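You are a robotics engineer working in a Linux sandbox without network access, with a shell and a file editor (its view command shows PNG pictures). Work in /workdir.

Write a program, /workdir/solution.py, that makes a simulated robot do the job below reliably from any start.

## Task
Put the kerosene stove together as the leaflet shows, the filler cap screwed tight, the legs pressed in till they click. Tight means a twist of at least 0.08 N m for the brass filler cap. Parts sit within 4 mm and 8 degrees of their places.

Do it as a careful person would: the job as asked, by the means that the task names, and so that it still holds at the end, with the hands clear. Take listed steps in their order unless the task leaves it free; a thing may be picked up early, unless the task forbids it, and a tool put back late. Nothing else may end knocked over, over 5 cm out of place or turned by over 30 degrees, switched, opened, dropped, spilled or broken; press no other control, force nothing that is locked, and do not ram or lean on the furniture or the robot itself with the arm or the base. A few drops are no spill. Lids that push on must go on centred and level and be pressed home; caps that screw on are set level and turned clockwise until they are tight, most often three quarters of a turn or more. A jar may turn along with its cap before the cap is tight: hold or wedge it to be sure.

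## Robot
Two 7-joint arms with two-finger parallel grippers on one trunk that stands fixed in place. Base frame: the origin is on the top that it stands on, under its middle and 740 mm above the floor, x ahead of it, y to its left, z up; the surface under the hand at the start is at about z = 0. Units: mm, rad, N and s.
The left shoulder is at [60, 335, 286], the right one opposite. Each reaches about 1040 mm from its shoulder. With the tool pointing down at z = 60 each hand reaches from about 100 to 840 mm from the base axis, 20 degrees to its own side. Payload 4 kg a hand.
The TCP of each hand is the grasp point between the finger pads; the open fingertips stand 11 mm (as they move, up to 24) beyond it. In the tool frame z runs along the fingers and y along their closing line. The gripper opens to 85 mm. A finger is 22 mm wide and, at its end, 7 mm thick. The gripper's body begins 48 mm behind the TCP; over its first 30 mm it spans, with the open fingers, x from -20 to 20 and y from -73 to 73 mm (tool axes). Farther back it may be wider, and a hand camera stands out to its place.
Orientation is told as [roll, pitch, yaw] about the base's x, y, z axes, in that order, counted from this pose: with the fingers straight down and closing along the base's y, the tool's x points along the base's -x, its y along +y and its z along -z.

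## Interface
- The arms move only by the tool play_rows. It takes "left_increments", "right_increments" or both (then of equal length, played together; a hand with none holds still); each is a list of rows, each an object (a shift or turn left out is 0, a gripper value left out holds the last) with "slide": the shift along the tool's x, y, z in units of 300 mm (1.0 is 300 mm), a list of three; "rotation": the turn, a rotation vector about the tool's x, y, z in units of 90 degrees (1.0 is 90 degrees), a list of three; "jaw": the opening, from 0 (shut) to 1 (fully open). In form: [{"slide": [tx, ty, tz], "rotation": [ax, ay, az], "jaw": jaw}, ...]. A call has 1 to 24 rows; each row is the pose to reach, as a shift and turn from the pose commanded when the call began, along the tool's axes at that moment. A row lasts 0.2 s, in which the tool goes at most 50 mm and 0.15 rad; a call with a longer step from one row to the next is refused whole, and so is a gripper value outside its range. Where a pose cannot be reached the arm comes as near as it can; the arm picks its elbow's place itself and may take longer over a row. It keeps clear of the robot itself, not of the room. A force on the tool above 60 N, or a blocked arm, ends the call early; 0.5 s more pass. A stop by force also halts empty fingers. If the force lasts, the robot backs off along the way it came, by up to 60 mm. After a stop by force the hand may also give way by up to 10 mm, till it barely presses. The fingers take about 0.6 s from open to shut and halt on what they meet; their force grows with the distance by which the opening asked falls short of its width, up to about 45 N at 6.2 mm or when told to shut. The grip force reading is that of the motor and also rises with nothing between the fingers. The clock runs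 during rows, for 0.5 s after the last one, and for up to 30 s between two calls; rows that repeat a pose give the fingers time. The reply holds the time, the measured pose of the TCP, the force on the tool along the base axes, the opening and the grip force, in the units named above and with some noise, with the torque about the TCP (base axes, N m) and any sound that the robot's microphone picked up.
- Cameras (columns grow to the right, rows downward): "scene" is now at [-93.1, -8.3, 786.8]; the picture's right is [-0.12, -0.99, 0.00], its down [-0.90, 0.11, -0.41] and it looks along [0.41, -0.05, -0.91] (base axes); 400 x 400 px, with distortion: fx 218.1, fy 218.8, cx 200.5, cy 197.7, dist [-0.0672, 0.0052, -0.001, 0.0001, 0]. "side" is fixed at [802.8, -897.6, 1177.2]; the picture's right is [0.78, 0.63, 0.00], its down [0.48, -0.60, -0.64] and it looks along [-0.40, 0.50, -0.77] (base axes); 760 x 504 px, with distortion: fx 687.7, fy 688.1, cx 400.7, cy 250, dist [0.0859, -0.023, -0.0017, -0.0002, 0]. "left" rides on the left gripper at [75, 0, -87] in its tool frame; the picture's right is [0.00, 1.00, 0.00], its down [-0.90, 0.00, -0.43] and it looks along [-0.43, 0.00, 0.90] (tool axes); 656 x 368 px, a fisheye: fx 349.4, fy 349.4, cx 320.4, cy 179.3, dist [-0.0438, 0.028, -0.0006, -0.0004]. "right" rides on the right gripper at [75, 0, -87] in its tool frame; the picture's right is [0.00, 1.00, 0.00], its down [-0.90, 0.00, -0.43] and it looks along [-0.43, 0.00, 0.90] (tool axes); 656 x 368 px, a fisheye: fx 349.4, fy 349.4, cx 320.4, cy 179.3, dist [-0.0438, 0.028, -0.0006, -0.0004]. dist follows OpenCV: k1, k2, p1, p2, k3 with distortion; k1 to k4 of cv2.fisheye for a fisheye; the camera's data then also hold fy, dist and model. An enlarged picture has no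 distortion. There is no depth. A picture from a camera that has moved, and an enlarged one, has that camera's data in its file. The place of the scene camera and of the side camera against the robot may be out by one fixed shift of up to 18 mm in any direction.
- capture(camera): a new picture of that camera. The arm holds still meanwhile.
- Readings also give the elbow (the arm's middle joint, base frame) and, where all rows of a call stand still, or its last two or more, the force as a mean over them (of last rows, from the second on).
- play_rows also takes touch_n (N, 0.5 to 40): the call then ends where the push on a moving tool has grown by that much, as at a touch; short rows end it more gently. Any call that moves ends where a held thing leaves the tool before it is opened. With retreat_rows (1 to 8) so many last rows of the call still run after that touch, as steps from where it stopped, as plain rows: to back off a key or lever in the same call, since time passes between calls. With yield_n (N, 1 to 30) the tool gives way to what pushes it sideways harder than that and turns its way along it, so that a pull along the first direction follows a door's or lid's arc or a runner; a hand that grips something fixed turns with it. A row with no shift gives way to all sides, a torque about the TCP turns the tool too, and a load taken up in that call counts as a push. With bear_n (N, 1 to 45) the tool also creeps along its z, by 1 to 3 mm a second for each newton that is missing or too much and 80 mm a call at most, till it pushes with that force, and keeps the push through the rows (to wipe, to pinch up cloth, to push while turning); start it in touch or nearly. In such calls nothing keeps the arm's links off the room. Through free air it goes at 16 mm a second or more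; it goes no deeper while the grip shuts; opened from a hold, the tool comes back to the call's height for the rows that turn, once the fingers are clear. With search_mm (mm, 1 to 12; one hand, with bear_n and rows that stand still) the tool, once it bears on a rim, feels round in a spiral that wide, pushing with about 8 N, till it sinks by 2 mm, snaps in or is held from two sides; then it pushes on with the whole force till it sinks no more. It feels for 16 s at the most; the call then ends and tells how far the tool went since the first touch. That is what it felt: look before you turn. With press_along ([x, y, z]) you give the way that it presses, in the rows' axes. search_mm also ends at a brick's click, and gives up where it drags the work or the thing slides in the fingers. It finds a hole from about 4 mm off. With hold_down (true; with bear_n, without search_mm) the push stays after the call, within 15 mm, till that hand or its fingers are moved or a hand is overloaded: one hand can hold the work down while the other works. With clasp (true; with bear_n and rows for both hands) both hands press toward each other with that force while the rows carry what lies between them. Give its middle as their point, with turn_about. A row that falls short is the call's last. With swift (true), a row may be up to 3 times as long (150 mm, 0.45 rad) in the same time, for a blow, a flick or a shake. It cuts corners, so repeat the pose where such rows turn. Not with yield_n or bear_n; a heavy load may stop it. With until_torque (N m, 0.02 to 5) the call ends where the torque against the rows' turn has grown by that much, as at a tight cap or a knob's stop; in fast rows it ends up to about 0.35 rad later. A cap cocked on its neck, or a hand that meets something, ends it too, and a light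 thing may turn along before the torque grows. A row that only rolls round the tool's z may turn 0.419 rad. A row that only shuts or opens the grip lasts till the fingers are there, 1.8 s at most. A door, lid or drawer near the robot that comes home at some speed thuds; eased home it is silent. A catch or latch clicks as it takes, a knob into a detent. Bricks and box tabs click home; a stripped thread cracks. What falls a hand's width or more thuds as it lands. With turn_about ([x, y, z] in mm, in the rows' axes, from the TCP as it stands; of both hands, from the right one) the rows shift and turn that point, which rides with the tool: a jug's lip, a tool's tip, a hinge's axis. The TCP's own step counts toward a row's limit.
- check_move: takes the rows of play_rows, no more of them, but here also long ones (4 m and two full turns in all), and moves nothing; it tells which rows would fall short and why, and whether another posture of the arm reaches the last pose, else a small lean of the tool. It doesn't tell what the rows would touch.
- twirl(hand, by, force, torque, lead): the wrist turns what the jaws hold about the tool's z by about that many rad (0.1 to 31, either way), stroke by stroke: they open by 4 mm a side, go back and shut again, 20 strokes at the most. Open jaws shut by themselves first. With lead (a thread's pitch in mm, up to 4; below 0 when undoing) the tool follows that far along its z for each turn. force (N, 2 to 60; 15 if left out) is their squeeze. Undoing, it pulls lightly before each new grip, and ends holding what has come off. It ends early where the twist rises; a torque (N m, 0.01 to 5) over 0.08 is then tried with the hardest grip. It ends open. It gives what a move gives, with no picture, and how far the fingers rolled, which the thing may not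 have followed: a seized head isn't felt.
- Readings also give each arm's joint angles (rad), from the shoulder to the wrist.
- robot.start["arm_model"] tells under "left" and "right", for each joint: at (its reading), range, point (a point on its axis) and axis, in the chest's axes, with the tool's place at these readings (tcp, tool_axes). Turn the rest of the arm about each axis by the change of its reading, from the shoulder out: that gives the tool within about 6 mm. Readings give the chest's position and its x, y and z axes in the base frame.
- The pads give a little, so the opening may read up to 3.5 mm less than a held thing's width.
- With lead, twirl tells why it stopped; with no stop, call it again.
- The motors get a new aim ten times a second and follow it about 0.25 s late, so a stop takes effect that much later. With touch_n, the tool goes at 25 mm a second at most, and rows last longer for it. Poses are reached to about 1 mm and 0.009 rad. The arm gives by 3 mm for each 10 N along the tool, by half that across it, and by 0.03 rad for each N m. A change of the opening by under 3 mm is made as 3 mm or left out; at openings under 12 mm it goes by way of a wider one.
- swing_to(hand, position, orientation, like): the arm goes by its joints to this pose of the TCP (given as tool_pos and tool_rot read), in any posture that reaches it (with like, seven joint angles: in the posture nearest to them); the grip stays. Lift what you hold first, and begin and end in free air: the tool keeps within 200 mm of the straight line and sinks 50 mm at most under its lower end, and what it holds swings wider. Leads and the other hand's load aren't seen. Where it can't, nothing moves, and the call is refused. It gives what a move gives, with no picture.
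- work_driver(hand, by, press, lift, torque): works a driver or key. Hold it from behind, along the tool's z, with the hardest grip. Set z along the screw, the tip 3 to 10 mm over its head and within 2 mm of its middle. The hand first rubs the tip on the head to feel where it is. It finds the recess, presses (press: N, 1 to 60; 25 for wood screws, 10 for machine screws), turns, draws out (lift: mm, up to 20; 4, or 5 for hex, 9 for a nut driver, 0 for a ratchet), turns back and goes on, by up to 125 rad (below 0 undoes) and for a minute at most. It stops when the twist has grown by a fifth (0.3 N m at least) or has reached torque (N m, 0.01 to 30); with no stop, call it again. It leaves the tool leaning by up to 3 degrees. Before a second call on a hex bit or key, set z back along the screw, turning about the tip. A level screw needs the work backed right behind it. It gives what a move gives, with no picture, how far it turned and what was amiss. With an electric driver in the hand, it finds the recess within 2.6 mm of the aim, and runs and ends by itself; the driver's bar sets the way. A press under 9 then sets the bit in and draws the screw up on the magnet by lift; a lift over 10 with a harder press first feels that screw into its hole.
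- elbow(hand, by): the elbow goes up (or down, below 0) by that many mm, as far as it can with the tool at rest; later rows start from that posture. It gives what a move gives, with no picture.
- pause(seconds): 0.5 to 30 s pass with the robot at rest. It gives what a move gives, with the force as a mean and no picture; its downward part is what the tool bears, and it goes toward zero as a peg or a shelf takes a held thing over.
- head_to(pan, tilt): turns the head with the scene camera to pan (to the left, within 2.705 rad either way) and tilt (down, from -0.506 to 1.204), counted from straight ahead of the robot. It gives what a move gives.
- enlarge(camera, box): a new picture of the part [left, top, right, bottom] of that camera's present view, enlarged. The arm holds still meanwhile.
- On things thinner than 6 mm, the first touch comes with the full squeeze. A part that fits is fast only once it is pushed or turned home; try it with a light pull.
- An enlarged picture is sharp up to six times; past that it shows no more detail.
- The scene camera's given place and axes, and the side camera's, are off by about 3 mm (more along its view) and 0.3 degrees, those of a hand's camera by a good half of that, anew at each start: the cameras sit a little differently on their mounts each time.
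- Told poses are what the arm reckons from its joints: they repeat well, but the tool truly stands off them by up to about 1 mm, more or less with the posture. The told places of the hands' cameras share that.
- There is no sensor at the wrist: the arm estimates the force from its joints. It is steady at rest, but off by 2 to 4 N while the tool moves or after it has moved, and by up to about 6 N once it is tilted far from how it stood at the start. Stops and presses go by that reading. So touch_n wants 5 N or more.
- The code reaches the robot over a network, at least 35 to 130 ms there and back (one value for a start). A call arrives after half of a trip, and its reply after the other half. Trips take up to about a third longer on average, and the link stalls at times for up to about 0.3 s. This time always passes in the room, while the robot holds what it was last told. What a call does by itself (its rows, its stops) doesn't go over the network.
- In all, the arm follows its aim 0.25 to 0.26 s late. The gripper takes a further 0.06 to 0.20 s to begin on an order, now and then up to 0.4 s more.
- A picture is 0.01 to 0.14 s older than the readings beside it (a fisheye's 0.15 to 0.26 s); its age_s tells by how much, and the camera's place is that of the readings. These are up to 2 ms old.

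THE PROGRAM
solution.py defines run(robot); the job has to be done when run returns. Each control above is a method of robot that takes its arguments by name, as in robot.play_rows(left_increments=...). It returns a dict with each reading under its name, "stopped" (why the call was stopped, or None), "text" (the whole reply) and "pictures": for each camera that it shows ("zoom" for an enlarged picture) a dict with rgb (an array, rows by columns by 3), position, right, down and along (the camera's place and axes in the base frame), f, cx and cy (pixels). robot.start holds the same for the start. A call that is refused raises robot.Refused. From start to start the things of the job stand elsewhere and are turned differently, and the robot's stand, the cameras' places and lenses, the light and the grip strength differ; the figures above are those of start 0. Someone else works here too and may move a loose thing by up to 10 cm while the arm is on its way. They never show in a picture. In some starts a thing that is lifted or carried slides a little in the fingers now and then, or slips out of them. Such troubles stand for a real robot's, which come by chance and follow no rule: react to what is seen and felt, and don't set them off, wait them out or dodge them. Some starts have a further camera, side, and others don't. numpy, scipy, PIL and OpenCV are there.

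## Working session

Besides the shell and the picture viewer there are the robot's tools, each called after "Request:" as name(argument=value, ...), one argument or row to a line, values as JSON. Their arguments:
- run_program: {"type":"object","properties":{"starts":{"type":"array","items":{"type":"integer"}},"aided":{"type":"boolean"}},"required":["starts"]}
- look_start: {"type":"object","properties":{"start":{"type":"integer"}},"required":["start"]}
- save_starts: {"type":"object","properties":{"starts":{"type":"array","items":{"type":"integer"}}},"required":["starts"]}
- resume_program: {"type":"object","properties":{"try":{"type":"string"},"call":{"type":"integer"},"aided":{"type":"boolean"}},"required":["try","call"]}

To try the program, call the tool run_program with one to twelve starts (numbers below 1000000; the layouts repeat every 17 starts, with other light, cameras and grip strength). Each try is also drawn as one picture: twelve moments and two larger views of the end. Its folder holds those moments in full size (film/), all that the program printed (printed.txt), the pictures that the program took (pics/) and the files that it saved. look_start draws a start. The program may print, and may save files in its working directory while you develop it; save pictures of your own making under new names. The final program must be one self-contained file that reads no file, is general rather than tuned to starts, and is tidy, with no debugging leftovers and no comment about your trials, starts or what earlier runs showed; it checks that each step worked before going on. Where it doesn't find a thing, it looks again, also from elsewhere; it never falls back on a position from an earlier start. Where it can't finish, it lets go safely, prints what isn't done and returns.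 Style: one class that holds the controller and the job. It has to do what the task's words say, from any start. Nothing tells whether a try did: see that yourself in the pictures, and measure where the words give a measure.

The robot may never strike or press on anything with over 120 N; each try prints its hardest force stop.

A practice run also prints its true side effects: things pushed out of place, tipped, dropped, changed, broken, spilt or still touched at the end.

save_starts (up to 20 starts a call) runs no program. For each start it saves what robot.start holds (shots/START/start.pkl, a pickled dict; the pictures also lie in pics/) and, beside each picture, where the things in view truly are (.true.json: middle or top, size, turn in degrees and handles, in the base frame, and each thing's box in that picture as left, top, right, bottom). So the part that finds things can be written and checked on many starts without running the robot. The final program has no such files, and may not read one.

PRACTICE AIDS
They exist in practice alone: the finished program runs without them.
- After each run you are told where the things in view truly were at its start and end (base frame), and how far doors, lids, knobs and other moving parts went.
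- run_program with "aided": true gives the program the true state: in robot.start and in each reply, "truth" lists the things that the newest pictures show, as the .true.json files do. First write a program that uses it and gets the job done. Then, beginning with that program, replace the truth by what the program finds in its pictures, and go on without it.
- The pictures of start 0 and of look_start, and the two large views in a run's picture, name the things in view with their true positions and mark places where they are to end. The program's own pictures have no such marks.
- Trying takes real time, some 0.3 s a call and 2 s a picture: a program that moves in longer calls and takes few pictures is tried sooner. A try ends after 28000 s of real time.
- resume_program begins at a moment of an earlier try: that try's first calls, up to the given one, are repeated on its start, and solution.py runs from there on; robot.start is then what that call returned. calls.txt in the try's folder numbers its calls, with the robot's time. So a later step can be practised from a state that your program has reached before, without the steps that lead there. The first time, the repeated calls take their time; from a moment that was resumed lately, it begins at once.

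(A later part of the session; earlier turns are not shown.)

View /workdir/pics/all_scene.png

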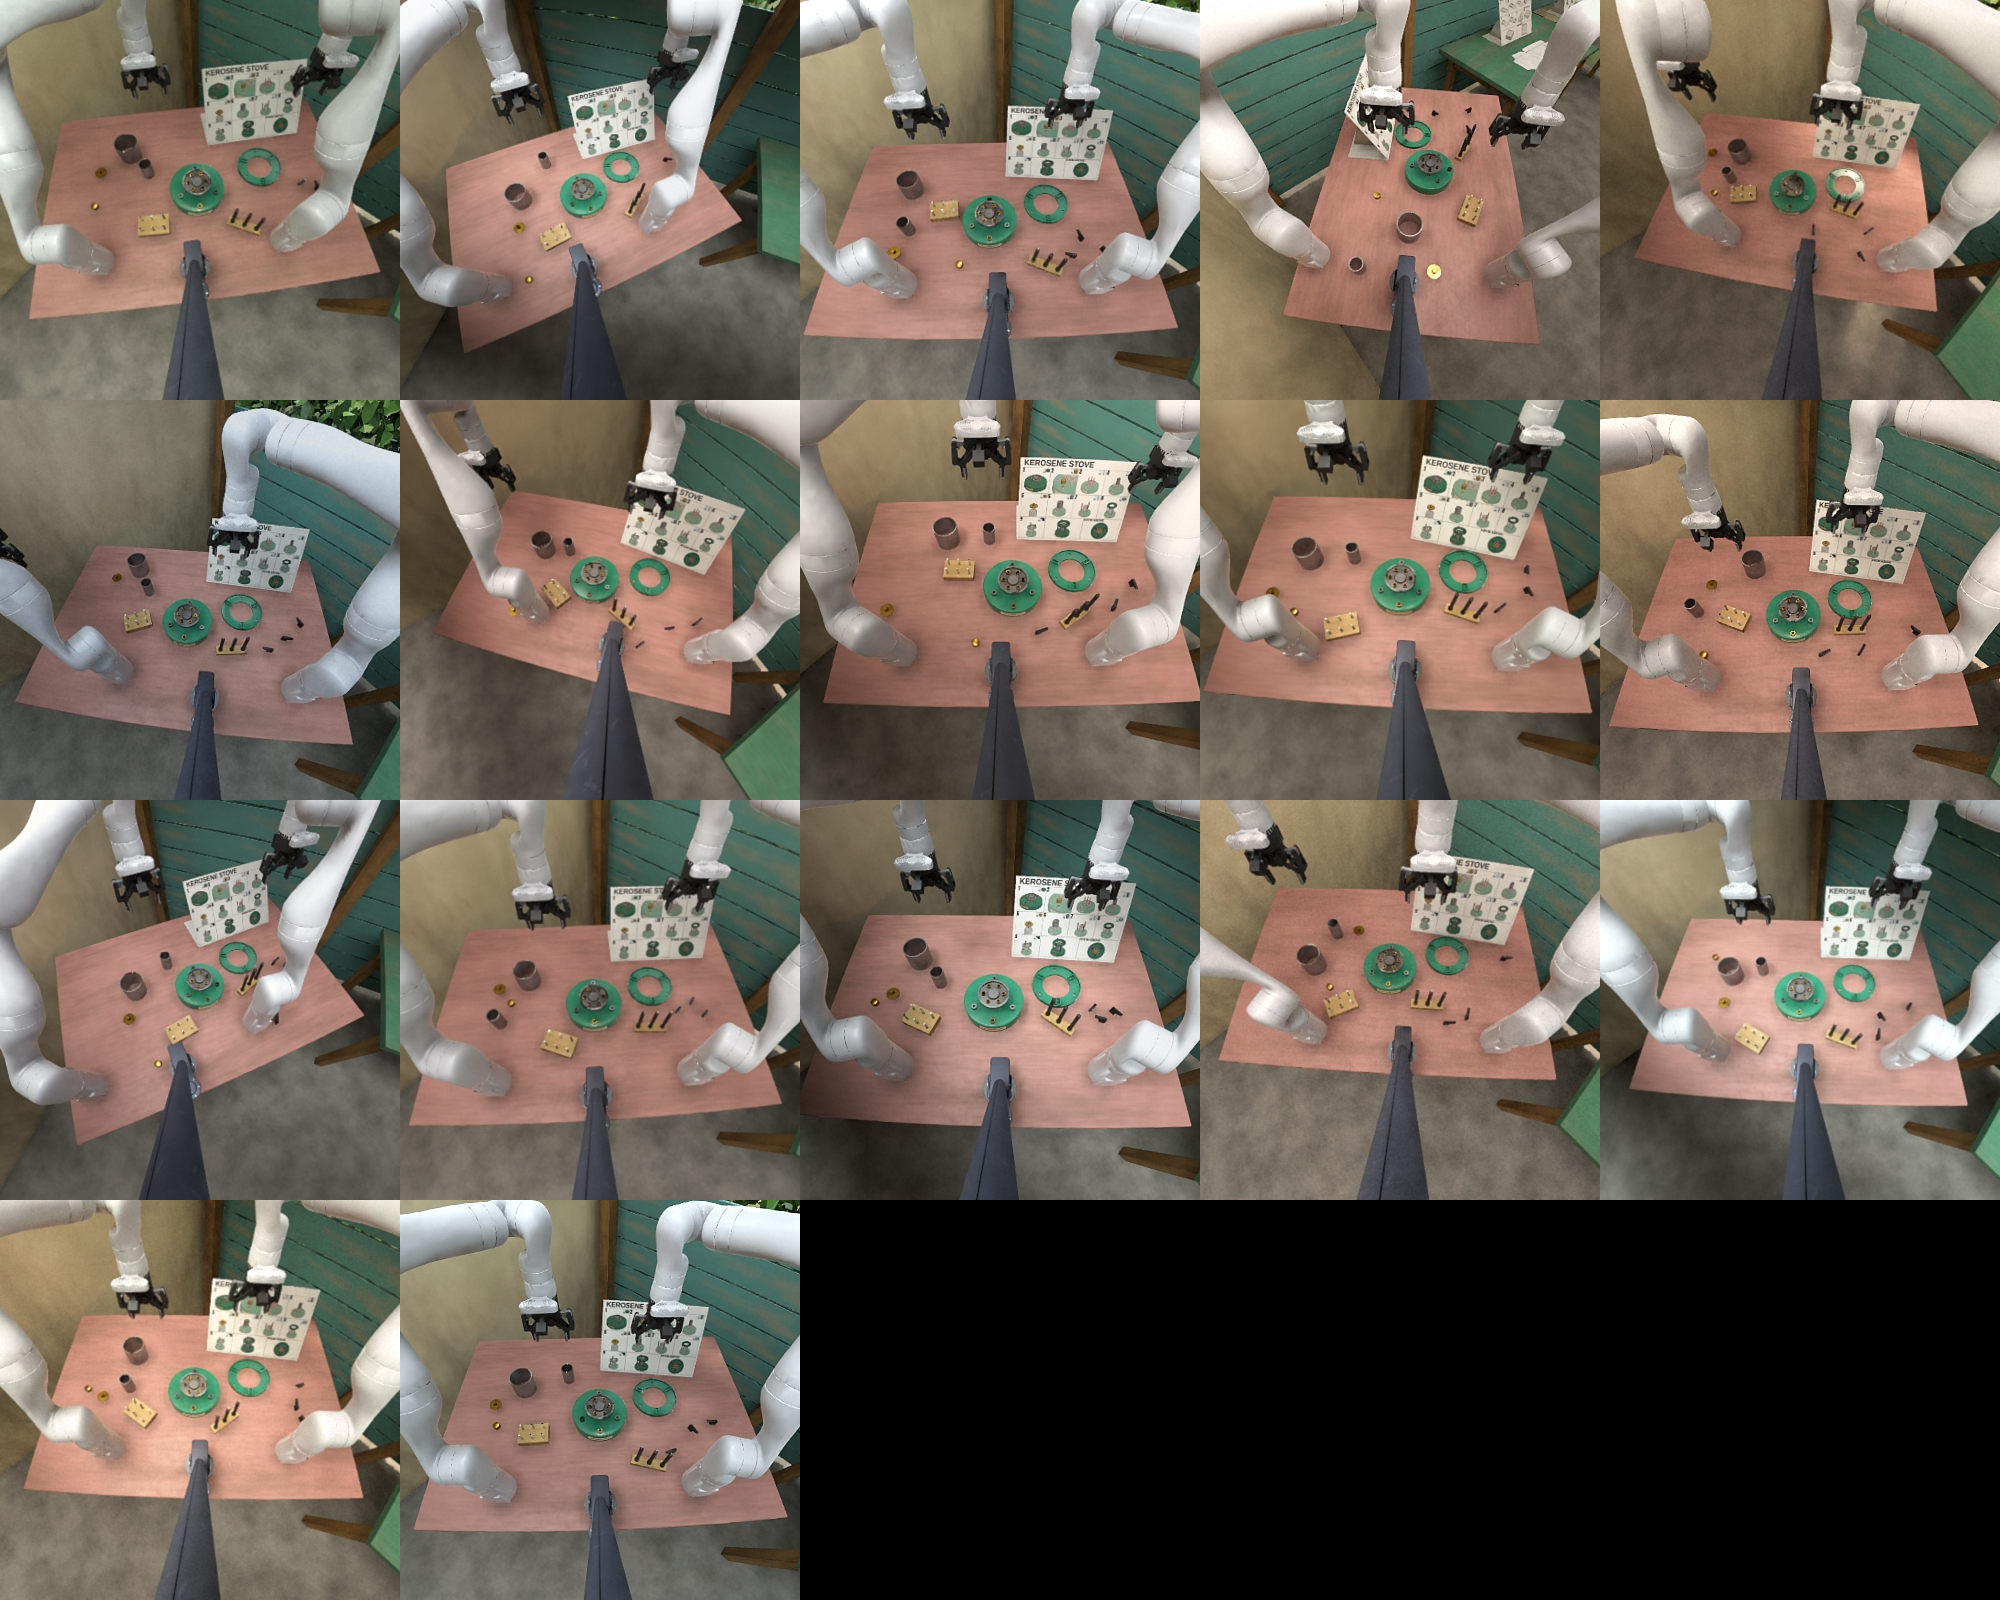

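```bash
cd /workdir; mkdir -p dev; cat > dev/base.py <<'EOF'
import numpy as np, cv2, pickle
from scipy.spatial.transform import Rotation as Rot
R0=np.diag([-1.,1.,-1.])
def rmat(rpy): return Rot.from_euler('xyz',rpy).as_matrix()@R0
def rpy(R): return Rot.from_matrix(R@R0).as_euler('xyz')
class B:
    def __init__(s,robot):
        s.r=robot; s.last=robot.start
        s.cmd={h:(np.array(robot.start[h+'_tool_pos']),rmat(robot.start[h+'_tool_rot'])) for h in('left','right')}
    def pose(s,h): return np.array(s.last[h+'_tool_pos']),rmat(s.last[h+'_tool_rot'])
    def move(s,h,p,R=None,jaw=None,step=45,**kw):
        p=np.array(p,float)
        while True:
            p0,Ra=s.cmd[h]
            if R is None: R=Ra
            d=Ra.T@(p-p0); rv=Rot.from_matrix(Ra.T@R).as_rotvec()
            n=max(1,int(np.ceil(max(np.linalg.norm(d)/step,np.linalg.norm(rv)/0.14))))
            m=min(n,24)
            rows=[{'slide':list(d*i/n/300),'rotation':list(rv*i/n/(np.pi/2))} for i in range(1,m+1)]
            if jaw is not None:
                for r in rows: r['jaw']=jaw
            s.last=s.r.play_rows(**{h+'_increments':rows},**kw)
            s.cmd[h]=(p0+Ra@d*m/n,Ra@Rot.from_rotvec(rv*m/n).as_matrix())
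            if s.last['stopped']:
                print('STOP',s.last['stopped']); s.cmd[h]=s.pose(h); return s.last
            if m==n: return s.last
EOF
cat dev/base.py > solution.py; cat >> solution.py <<'EOF'
def run(robot):
    b=B(robot)
    o=b.move('right',[400,-437,380]); print(o['text']); print(o['pictures'].keys())
    o=b.move('right',[330,-330,330],rmat([0,-1.0,0])); print(o['text'])
    o=robot.capture(camera='right'); print(o['text'])
    o=robot.enlarge(camera='scene',box=[195,50,315,150]); print(o['text'],{k:(v if k!='rgb' else v.shape) for k,v in o['pictures']['zoom'].items()})
    for box in ([130,0,330,180],[320,0,520,180],[130,150,330,330],[320,150,520,330]):
        o=robot.enlarge(camera='right',box=box); print(o['text'],{k:(v if k!='rgb' else v.shape) for k,v in o['pictures']['zoom'].items()})
    o=robot.enlarge(camera='scene',box=[160,150,235,225])
    print(robot.start.get('truth'))
EOF
```

```text
(no output)
```

Request:
run_program(
  starts=[0],
  aided=true,
)

```text
start 0: the program ran to its end; ended at 5 s after 9 calls; force stops 0; side effects: none; picture: runs/003_start0/film.png
truly, at the start (base frame, mm): stiff wick middle [148.0, 173.0, 33.0], turned -91.0 degrees; stiff wick middle [188.0, 172.0, 33.0], turned -91.0 degrees; stiff wick middle [188.0, 132.0, 33.0], turned -91.0 degrees; stiff wick middle [187.0, 92.0, 33.0], turned -91.0 degrees; narrow flame tube middle [399.0, 149.0, 40.0], turned -95.0 degrees; brass flame spreader middle [428.0, 350.0, 13.0], turned 141.0 degrees; wide flame tube middle [505.0, 225.0, 44.0], turned 105.0 degrees; stove top ring middle [374.0, -316.0, 8.0], turned -90.0 degrees; iron pot rest middle [271.0, -462.0, 15.0], turned -62.0 degrees; iron pot rest middle [159.0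, -487.0, 15.0], turned 105.0 degrees; iron pot rest middle [250.0, -524.0, 15.0], turned -170.0 degrees; brass filler cap middle [275.0, 365.0, 9.0], turned -80.0 degrees; stove leg middle [148.0, -157.0, 74.0], turned -117.0 degrees; stove leg middle [128.0, -197.0, 74.0], turned -117.0 degrees; stove leg middle [107.0, -238.0, 74.0], turned -117.0 degrees; leaflet middle [618.0, -320.0, 133.0], turned -87.0 degrees
truly, at the end (base frame, mm): stiff wick middle [148.0, 173.0, 33.0], turned -91.0 degrees; stiff wick middle [188.0, 172.0, 33.0], turned -91.0 degrees; stiff wick middle [188.0, 132.0, 33.0], turned -91.0 degrees; stiff wick middle [187.0, 92.0, 33.0], turned -91.0 degrees; narrow flame tube middle [399.0, 149.0, 40.0], turned -95.0 degrees; brass flame spreader middle [428.0, 350.0, 13.0], turned 141.0 degrees; wide flame tube middle [505.0, 225.0, 44.0], turned 105.0 degrees; stove top ring middle [374.0, -316.0, 8.0], turned -90.0 degrees; iron pot rest middle [271.0, -462.0, 15.0], turned -62.0 degrees; iron pot rest middle [159.0, -487.0, 15.0], turned 105.0 degrees; iron pot rest middle [250.0, -524.0, 15.0], turned -170.0 degrees; brass filler cap middle [275.0, 365.0, 9.0], turned -80.0 degrees; stove leg middle [148.0, -157.0, 74.0], turned -117.0 degrees; stove leg middle [128.0, -197.0, 74.0], turned -117.0 degrees; stove leg middle [107.0, -238.0, 74.0], turned -117.0 degrees; leaflet middle [618.0, -320.0, 133.0], turned -87.0 degrees
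n f, cx and cy of its own {'position': array([ 221.4, -341.1,  330. ]), 'right': array([0.0016, 1.    , 0.0025]), 'down': array([ 0.2281, -0.0028,  0.9736]), 'along': array([ 0.9736, -0.001 , -0.2281]), 'f': 922.3, 'cx': 1.1, 'cy': 124.9, 'age_s': 0.215, 'rgb': (656, 656, 3)}
[{'name': 'stiff wick', 'centre': [148.0, 173.0, 33.0], 'size': [8.0, 8.0, 58.0], 'yaw': -91.0, 'tilt': 0, 'foot_top_z': [4.0, 62.0]}, {'name': 'stiff wick', 'centre': [188.0, 172.0, 33.0], 'size': [8.0, 8.0, 58.0], 'yaw': -91.0, 'tilt': 0, 'foot_top_z': [4.0, 62.0]}, {'name': 'stiff wick', 'centre': [188.0, 132.0, 33.0], 'size': [8.0, 8.0, 58.0], 'yaw': -91.0, 'tilt': 0, 'foot_top_z': [4.0, 62.0]}, {'name': 'stiff wick', 'centre': [187.0, 92.0, 33.0], 'size': [8.0, 8.0, 58.0], 'yaw': -91.0, 'tilt': 0, 'foot_top_z': [4.0, 62.0]}, {'name': 'narrow flame tube', 'centre': [399.0, 149.0, 40.0], 'size': [48.0, 48.0, 80.0], 'yaw': -95.0, 'tilt': 0, 'foot_top_z': [0.0, 80.0]}, {'name': 'brass flame spreader', 'centre': [428.0, 350.0, 13.0], 'size': [50.0, 50.0, 25.0], 'yaw': 141.0, 'tilt': 0, 'foot_top_z': [0.0, 25.0]}, {'name': 'wide flame tube', 'centre': [505.0, 225.0, 44.0], 'size': [94.0, 94.0, 88.0], 'yaw': 105.0, 'tilt': 0, 'foot_top_z': [0.0, 88.0]}, {'name': 'stove top ring', 'centre': [374.0, -316.0, 8.0], 'size': [184.0, 181.0, 15.0], 'yaw': -90.0, 'tilt': 0, 'foot_top_z': [0.0, 15.0]}, {'name': 'iron pot rest', 'centre': [271.0, -462.0, 15.0], 'size': [43.0, 9.0, 30.0], 'yaw': -62.0, 'tilt': 0, 'foot_top_z': [0.0, 30.0]}, {'name': 'iron pot rest', 'centre': [159.0, -487.0, 15.0], 'size': [43.0, 9.0, 30.0], 'yaw': 105.0, 'tilt': 0, 'foot_top_z': [0.0, 30.0]}, {'name': 'iron pot rest', 'centre': [250.0, -524.0, 15.0], 'size': [43.0, 9.0, 30.0], 'yaw': -170.0, 'tilt': 0, 'foot_top_z': [0.0, 30.0]},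 {'name': 'brass filler cap', 'centre': [275.0, 365.0, 9.0], 'size': [27.0, 27.0, 18.0], 'yaw': -80.0, 'tilt': 0, 'foot_top_z': [0.0, 18.0]}, {'name': 'stove leg', 'centre': [148.0, -157.0, 74.0], 'size': [18.0, 18.0, 136.0], 'yaw': -117.0, 'tilt': 0, 'foot_top_z': [6.0, 142.0]}, {'name': 'stove leg', 'centre': [128.0, -197.0, 74.0], 'size': [18.0, 18.0, 136.0], 'yaw': -117.0, 'tilt': 0, 'foot_top_z': [6.0, 142.0]}, {'name': 'stove leg', 'centre': [107.0, -238.0, 74.0], 'size': [18.0, 18.0, 136.0], 'yaw': -117.0, 'tilt': 0, 'foot_top_z': [6.0, 142.0]}, {'name': 'leaflet', 'centre': [618.0, -320.0, 133.0], 'size': [420.0, 193.0, 265.0], 'yaw': -87.0, 'tilt': 0, 'foot_top_z': [0.0, 265.0]}]
```

```bash
cd /workdir; ls -R runs/003_start0; cat runs/003_start0/calls.txt | cut -c1-200; head -c 4000 runs/003_start0/printed.txt
```

```text
runs/003_start0:
calls.txt
film
film.png
pics
printed.txt
solution.py

runs/003_start0/film:
00_0s.png
01_0s.png
02_0s.png
03_0s.png
04_0s.png
05_0s.png
06_5s.png
07_5s.png
08_5s.png
09_5s.png
10_5s.png
11_5s.png

runs/003_start0/pics:
000_left.json
000_left.png
000_right.json
000_right.png
000_scene.json
000_scene.png
000_side.json
000_side.png
003_right.json
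003_right.png
004_zoom.json
004_zoom.png
005_zoom.json
005_zoom.png
006_zoom.json
006_zoom.png
007_zoom.json
007_zoom.png
008_zoom.json
008_zoom.png
009_zoom.json
009_zoom.png
1 1.2 s play_rows
2 3.8 s play_rows
3 3.9 s capture
4 4.1 s enlarge
5 4.2 s enlarge
6 4.3 s enlarge
7 4.3 s enlarge
8 4.4 s enlarge
9 4.5 s enlarge
clock: 1.2
left_tool_pos: [536.7, 84.1, 281.1]
left_tool_rot: [0.0, 0.0, 0.0]
left_ft_force: [-0.1, 0.0, -0.2]
left_moment: [0.04, 0.0, 0.03]
left_gripper_width: 85.2
left_grasp_force: 0.1
left_joint angles: [0.026, 0.749, -0.988, 1.14, 0.606, 1.538, 2.255]
left_elbow: [342.9, 331.1, 598.1]
right_tool_pos: [399.8, -437.5, 380.0]
right_tool_rot: [0.0, -0.003, 0.0]
right_ft_force: [0.2, 0.7, 0.9]
right_moment: [-0.18, 0.01, 0.06]
right_gripper_width: 85.2
right_grasp_force: 0.0
right_joint angles: [0.681, 0.15, 1.175, 1.546, -0.14, 1.532, -2.646]
right_elbow: [119.0, -294.1, 701.1]
right joints allow a turn about the tool's z of: [1.222, -5.76]
chest position: [-0.0, 0.0, 285.9]
chest axes: [[1.0, 0.0, 0.0], [0.0, 1.0, 0.0], [0.0, 0.0, 1.0]]
head pan, tilt: [-0.124, 1.145]
dict_keys([])
clock: 3.8
left_tool_pos: [536.6, 84.2, 281.3]
left_tool_rot: [0.0, -0.002, 0.0]
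left_ft_force: [0.0, -0.1, -0.1]
left_moment: [0.05, 0.02, 0.04]
left_gripper_width: 85.2
left_grasp_force: 0.1
left_joint angles: [0.024, 0.749, -0.99, 1.141, 0.606, 1.536, 2.253]
left_elbow: [341.8, 331.0, 598.2]
right_tool_pos: [337.1, -340.5, 335.2]
right_tool_rot: [0.0, -0.897, -0.002]
right_ft_force: [-0.8, -1.3, 3.8]
right_moment: [-0.01, 0.18, 0.42]
right_gripper_width: 85.2
right_grasp_force: 0.0
right_joint angles: [-0.026, -0.691, 0.058, 2.525, -0.075, 0.412, -3.002]
right_elbow: [-208.0, -328.0, 609.9]
right hand out of reach, approached as far as the arm can: row 8 (row 8: joint 4 at its end (1 is at the shoulder); short by 14.0 mm and 0.105 rad)
right joints allow a turn about the tool's z of: [1.92, -6.283]
chest position: [-0.0, 0.0, 285.9]
chest axes: [[1.0, 0.0, 0.0], [0.0, 1.0, 0.0], [0.0, 0.0, 1.0]]
head pan, tilt: [-0.124, 1.145]
taken
3.17 times; it has an f, cx and cy of its own {'position': array([-93.1,  -8.3, 786.8]), 'right': array([-0.1232, -0.9924,  0.    ]), 'down': array([-0.9035,  0.1121, -0.4137]), 'along': array([ 0.4106, -0.051 , -0.9104]), 'f': 691.5, 'cx': 17.9, 'cy': 520.6, 'age_s': 0.044, 'rgb': (400, 400, 3)}
2.60 times; it has an f, cx and cy of its own {'position': array([ 221.3, -341.1,  329.9]), 'right': array([0.0017, 1.    , 0.0025]), 'down': array([ 0.228 , -0.0027,  0.9736]), 'along': array([ 0.9736, -0.0011, -0.2281]), 'f': 906.9, 'cx': 628.3, 'cy': 622.8, 'age_s': 0.229, 'rgb': (656, 656, 3)}
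2.54 times; it has an f, cx and cy of its own {'position': array([ 221.4, -341.1,  330. ]), 'right': array([0.0016, 1.    , 0.0025]), 'down': array([ 0.2281, -0.0028,  0.9736]), 'along': array([ 0.9736, -0.001 , -0.2281]), 'f': 888.3, 'cx': 1.0, 'cy': 620.9, 'age_s': 0.219, 'rgb': (656, 656, 3)}
2.69 times; it has an f, cx and cy of its own {'position': array([ 221.4, -341.1,  330. ]), 'right': array([0.0016, 1.    , 0.0025]), 'down': array([ 0.2281, -0.0028,  0.9736]), 'along': array([ 0.9736, -0.001 , -0.2281]), 'f': 940.6, 'cx': 628.1, 'cy': 123.8, 'age_s': 0.245, 'rgb': (656, 656, 3)}
2.64 times; it has an f, cx and cy of its own {'position': array([ 221.4, -341.1,  330. ]), 'right': array([0.0016, 1.    , 0.0025]), 'down': array([ 0.2281, -0.0028,  0.9736]), 'along': array([ 0.9736, -0.001 , -0.2281]), 'f': 922.3, 'cx': 1.1, 'cy': 124.9, 'age_s': 0.215, 'rgb': (656, 656, 3)}
[{'name': 'stiff wick', 'centre': [148.0, 173.0, 33.0], 'size': [8.0, 8.0, 58.0], 'yaw': -91.0, 'tilt': 0, 'foot_top_z': [4.0, 62.0]}, {'name': 'stiff wick', 'centre': [188.0, 172.0, 33.0], 'size': [8.0, 8.0, 58.0], 'yaw': -91.0, 'tilt': 0, 'foot_top_z': [4.0, 62.0]}, {'name': 'stiff wick', 'centre': [188.0, 132.0, 33.0], 'size': [8.0, 8.0, 58.0], 'yaw': -91.0, 'tilt': 0, 'foot_top_z': [4.0, 62.0]}, {'name': 'stiff wick', 'centre': [187.0, 92.0, 33.0], 'size': [8.0, 8.0, 58.0], 'yaw': -91.0, 'tilt': 0, 'foot_top_z': [4.0, 62.0]}, {'name': 'narrow flame tube', 'centre': [399.0, 149.0, 40.0], 'size': [48.0, 48.0, 80.0], 'yaw': -95.0, 'tilt': 0, 'foot_top_z': [0.0, 80.0]}, {'name': 'brass flame spreader', 'centre': [428.0, 350.0, 13.0], 'size': [50.0, 50.0,
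```

```bash
cd /workdir; python3 -c "
from PIL import Image
p='runs/003_start0/pics/'
W=Image.new('RGB',(1312,1312))
for i,n in enumerate([5,6,7,8]): W.paste(Image.open(p+f'00{n}_zoom.png'),((i%2)*656,(i//2)*656))
W.rotate(180).save('pics/leaf.png')
"
```

```text
(no output)
```

View /workdir/pics/leaf.png

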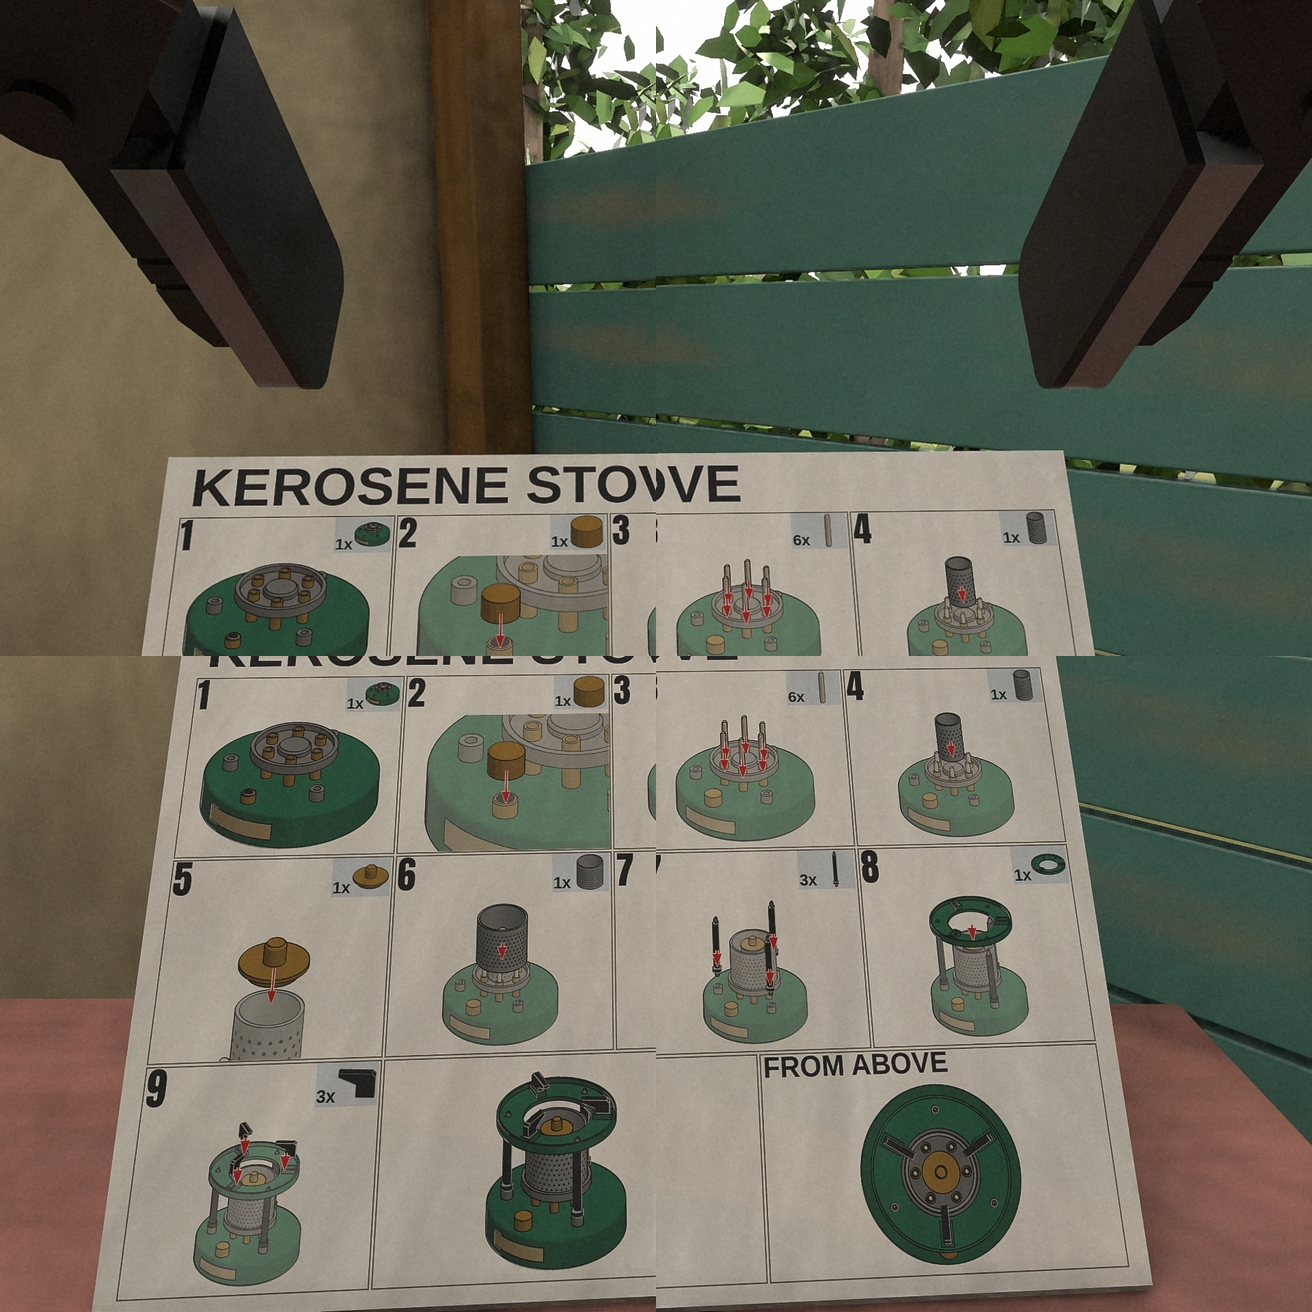

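View /workdir/runs/003_start0/pics/009_zoom.png

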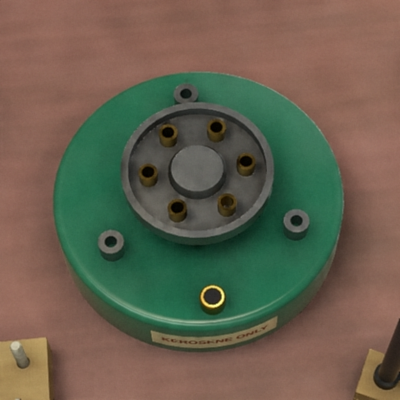

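```bash
cd /workdir; cat >> dev/base.py <<'EOF'
def project(pic,P):
    P=np.atleast_2d(np.array(P,float))-pic['position']
    x,y,z=P@pic['right'],P@pic['down'],P@pic['along']
    m=pic.get('model')
    if m=='fisheye':
        r=np.hypot(x,y)+1e-9; t=np.arctan2(r,z); k=pic['dist']
        td=t*(1+k[0]*t**2+k[1]*t**4+k[2]*t**6+k[3]*t**8); a,b=x/r*td,y/r*td
    else:
        a,b=x/z,y/z
        if m=='radial':
            k=pic['dist']; r2=a*a+b*b; g=1+k[0]*r2+k[1]*r2**2+k[4]*r2**3
            a,b=a*g+2*k[2]*a*b+k[3]*(r2+2*a*a),b*g+k[2]*(r2+2*b*b)+2*k[3]*a*b
    return np.stack([pic['f']*a+pic['cx'],pic.get('fy',pic['f'])*b+pic['cy']],1)
def ray(pic,uv):
    u,v=uv
    d=pic['right']*(u-pic['cx'])/pic['f']+pic['down']*(v-pic['cy'])/pic['f']+pic['along']
    return d/np.linalg.norm(d)
def hit(pic,uv,z):
    d=ray(pic,uv); return pic['position']+d*(z-pic['position'][2])/d[2]
def load(path):
    import json
    from PIL import Image
    p={k:(np.array(v) if isinstance(v,list) else v) for k,v in json.load(open(path+'.json')).items()}
    p['rgb']=np.array(Image.open(path+'.png').convert('RGB')); return p
def lookpose(T,dist,yaw,off):
    "camera sees T at angle off from the vertical, heading yaw, 10 deg above its axis"
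    pitch=-(off-np.radians(20))
    R=rmat([0,pitch,yaw])
    d=np.array([np.cos(yaw)*np.sin(off),np.sin(yaw)*np.sin(off),-np.cos(off)])
    C=np.array(T)-dist*d
    return C-R@np.array([75,0,-87.]),R
def zoom(b,h,T,rad):
    pic=b.r.capture(camera=h)['pictures'][h]
    uv=project(pic,T)[0]; s=rad/np.linalg.norm(pic['position']-T)*pic['f']
    box=[int(max(0,uv[0]-s)),int(max(0,uv[1]-s)),int(min(656,uv[0]+s)),int(min(368,uv[1]+s))]
    return b.r.enlarge(camera=h,box=box)
EOF
python3 -c "
import sys; sys.path.insert(0,'dev')
from base import *
p=load('runs/003_start0/pics/009_zoom')
print(p.keys())
for z in (50,60,80,100): print(z,hit(p,(197,167),z),hit(p,(212,296),z))
"
cat dev/base.py > solution.py; cat >> solution.py <<'EOF'
def run(robot):
    b=B(robot)
    def view(h,T,dist,yaw,off,rad,name):
        T=np.array(T,float)
        p,R=lookpose(T,dist,np.radians(yaw),np.radians(off))
        c=b.cmd[h][0]
        b.move(h,[c[0],c[1],max(c[2],240)])
        b.move(h,[p[0],p[1],max(p[2],240)],R)
        o=b.move(h,p,R)
        bad=[l for l in o['text'].split('\n') if 'reach' in l]
        o=zoom(b,h,T,rad); print(name,p.round(),b.last[h+'_joint angles'],bad,o['text'])
    b.move('right',[400,-437,380])
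    T=[335,-45,70]
    view('left',T,300,0,5,115,'tank0')
    view('left',T,300,-60,45,115,'tank1')
    view('left',T,300,-150,45,115,'tank2')
    view('left',T,300,-90,70,115,'tank3')
    view('left',[168,132,33],250,-120,45,80,'wicks')
    view('left',[399,149,40],250,-90,50,60,'narrow')
    view('left',[505,225,44],250,-90,50,80,'wide')
    view('left',[428,350,13],200,-90,60,36,'spreader')
    view('left',[275,365,9],200,-150,50,34,'cap')
    b.move('left',[400,400,300],rmat([0,0,-1.5]))
    view('right',[374,-316,8],300,0,10,110,'ring')
    view('right',[374,-316,8],300,90,50,110,'ring')
    view('right',[271,-462,15],200,28,55,34,'rest')
    view('right',[250,-524,15],200,100,55,34,'rest')
    view('right',[250,-524,15],200,100,5,34,'rest')
    view('right',[128,-197,74],330,150,55,100,'legs')
EOF
```

```text
dict_keys(['position', 'right', 'down', 'along', 'f', 'cx', 'cy', 'age_s', 'rgb'])
50 [309.48911961 -44.43392776  50.        ] [207.96934408 -42.92574889  50.        ]
60 [304.0250979  -43.94351071  60.        ] [203.88316948 -42.45580116  60.        ]
80 [293.09705448 -42.96267663  80.        ] [195.71082029 -41.51590569  80.        ]
100 [282.16901106 -41.98184254 100.        ] [187.53847111 -40.57601023 100.        ]
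```

Request:
run_program(
  starts=[0],
)

```text
start 0: the program crashed; ended at 35 s after 46 calls; force stops 0; side effects: none; picture: runs/004_start0/film.png
truly, at the start (base frame, mm): stiff wick middle [148.0, 173.0, 33.0], turned -91.0 degrees; stiff wick middle [188.0, 172.0, 33.0], turned -91.0 degrees; stiff wick middle [188.0, 132.0, 33.0], turned -91.0 degrees; stiff wick middle [187.0, 92.0, 33.0], turned -91.0 degrees; narrow flame tube middle [399.0, 149.0, 40.0], turned -95.0 degrees; brass flame spreader middle [428.0, 350.0, 13.0], turned 141.0 degrees; wide flame tube middle [505.0, 225.0, 44.0], turned 105.0 degrees; stove top ring middle [374.0, -316.0, 8.0], turned -90.0 degrees; iron pot rest middle [271.0, -462.0, 15.0], turned -62.0 degrees; iron pot rest middle [159.0, -487.0, 15.0], turned 105.0 degrees; iron pot rest middle [250.0, -524.0, 15.0], turned -170.0 degrees; brass filler cap middle [275.0, 365.0, 9.0], turned -80.0 degrees; stove leg middle [148.0, -157.0, 74.0], turned -117.0 degrees; stove leg middle [128.0, -197.0, 74.0], turned -117.0 degrees; stove leg middle [107.0, -238.0, 74.0], turned -117.0 degrees; leaflet middle [618.0, -320.0, 133.0], turned -87.0 degrees
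truly, at the end (base frame, mm): stiff wick middle [148.0, 173.0, 33.0], turned -91.0 degrees; stiff wick middle [188.0, 172.0, 33.0], turned -91.0 degrees; stiff wick middle [148.0, 133.0, 33.0], turned -91.0 degrees; stiff wick middle [188.0, 132.0, 33.0], turned -91.0 degrees; stiff wick middle [147.0, 93.0, 33.0], turned -91.0 degrees; stiff wick middle [187.0, 92.0, 33.0], turned -91.0 degrees; narrow flame tube middle [399.0, 149.0, 40.0], turned -95.0 degrees; brass flame spreader middle [428.0, 350.0, 13.0], turned 141.0 degrees; wide flame tube middle [505.0, 225.0, 44.0], turned 105.0 degrees; stove top ring middle [374.0, -316.0, 8.0], turned -90.0 degrees; iron pot rest middle [271.0, -462.0, 15.0], turned -62.0 degrees; iron pot rest middle [159.0, -487.0, 15.0], turned 105.0 degrees; iron pot rest middle [250.0, -524.0, 15.0], turned -170.0 degrees; brass filler cap middle [275.0, 365.0, 9.0], turned -80.0 degrees; stove leg middle [148.0, -157.0, 74.0], turned -117.0 degrees; stove leg middle [128.0, -197.0, 74.0], turned -117.0 degrees
tank0 [359. -45. 265.] [0.298, 0.773, -1.016, 1.216, 0.387, 1.564, 1.925] [] 2.10 times; it has an f, cx and cy of its own
tank1 [281.  48. 235.] [-0.578, 0.436, -1.773, 2.244, 0.789, 0.667, 2.512] [] 2.10 times; it has an f, cx and cy of its own
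tank2 [428.   9. 235.] [0.059, 1.632, -2.503, 1.848, 1.363, 2.04, 3.063] [] 1.89 times; it has an f, cx and cy of its own
tank3 [335. 122. 174.] [-0.295, 0.993, -2.176, 2.532, 1.515, 1.215, 1.782] ['left hand out of reach, approached as far as the arm can: row 1 (row 1: joint 4 at its end (1 is at the shoulder); short by 32.0 mm and 0.0 rad)'] 1.97 times; it has an f, cx and cy of its own
wicks [204. 194. 163.] [0.056, 0.897, -2.147, 2.292, 0.922, 1.265, 2.278] [] 2.53 times; it has an f, cx and cy of its own
narrow [399. 232. 163.] [-0.497, 1.14, -2.417, 2.334, 1.0, 1.588, 2.231] [] 4.08 times; it has an f, cx and cy of its own
wide [505. 308. 167.] [-0.812, 1.347, -2.512, 2.161, 0.986, 1.819, 2.709] [] 3.52 times; it has an f, cx and cy of its own
spreader [428. 410.  95.] [-1.222, 1.646, -2.841, 2.45, 0.703, 1.799, 2.81] [] 5.54 times; it has an f, cx and cy of its own
Traceback (most recent call last):
  File "solution.py", line 84, in run
    view('left',[275,365,9],200,-150,50,34,'cap')
    ~~~~^^^^^^^^^^^^^^^^^^^^^^^^^^^^^^^^^^^^^^^^^
  File "solution.py", line 73, in view
    o=zoom(b,h,T,rad); print(name,p.round(),b.last[h+'_joint angles'],bad,o['text'])
  File "solution.py", line 62, in zoom
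    return b.r.enlarge(camera=h,box=box)
           ~~~~~~~~~~~^^^^^^^^^^^^^^^^^^
Refused: -120 is not a number from 0 to 368
```

```bash
cd /workdir; cat > dev/mont.py <<'EOF'
import sys
from PIL import Image, ImageDraw
def mont(files,out,cols=2,size=None):
    ims=[Image.open(f).convert('RGB') for f in files]
    if size: ims=[m.resize((size,int(size*m.size[1]/m.size[0])),Image.LANCZOS) for m in ims]
    w=max(m.size[0] for m in ims); h=max(m.size[1] for m in ims)
    W=Image.new('RGB',(w*cols,h*((len(ims)+cols-1)//cols)))
    for i,m in enumerate(ims):
        ImageDraw.Draw(m).text((3,3),'/'.join(files[i].split('/')[-3:]).replace('/pics','')[-34:],fill=(255,255,0))
        W.paste(m,((i%cols)*w,(i//cols)*h))
    W.save(out)
if __name__=='__main__':
    mont(sys.argv[4:],sys.argv[1],int(sys.argv[2]),int(sys.argv[3]) or None)
EOF
ls runs/004_start0/pics/*zoom.png; python3 dev/mont.py pics/m1.png 2 0 $(ls runs/004_start0/pics/*zoom.png | head -4);  python3 dev/mont.py pics/m2.png 2 0 $(ls runs/004_start0/pics/*zoom.png | tail -4)
```

```text
runs/004_start0/pics/006_zoom.png
runs/004_start0/pics/012_zoom.png
runs/004_start0/pics/018_zoom.png
runs/004_start0/pics/023_zoom.png
runs/004_start0/pics/029_zoom.png
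runs/004_start0/pics/035_zoom.png
runs/004_start0/pics/040_zoom.png
runs/004_start0/pics/046_zoom.png
```

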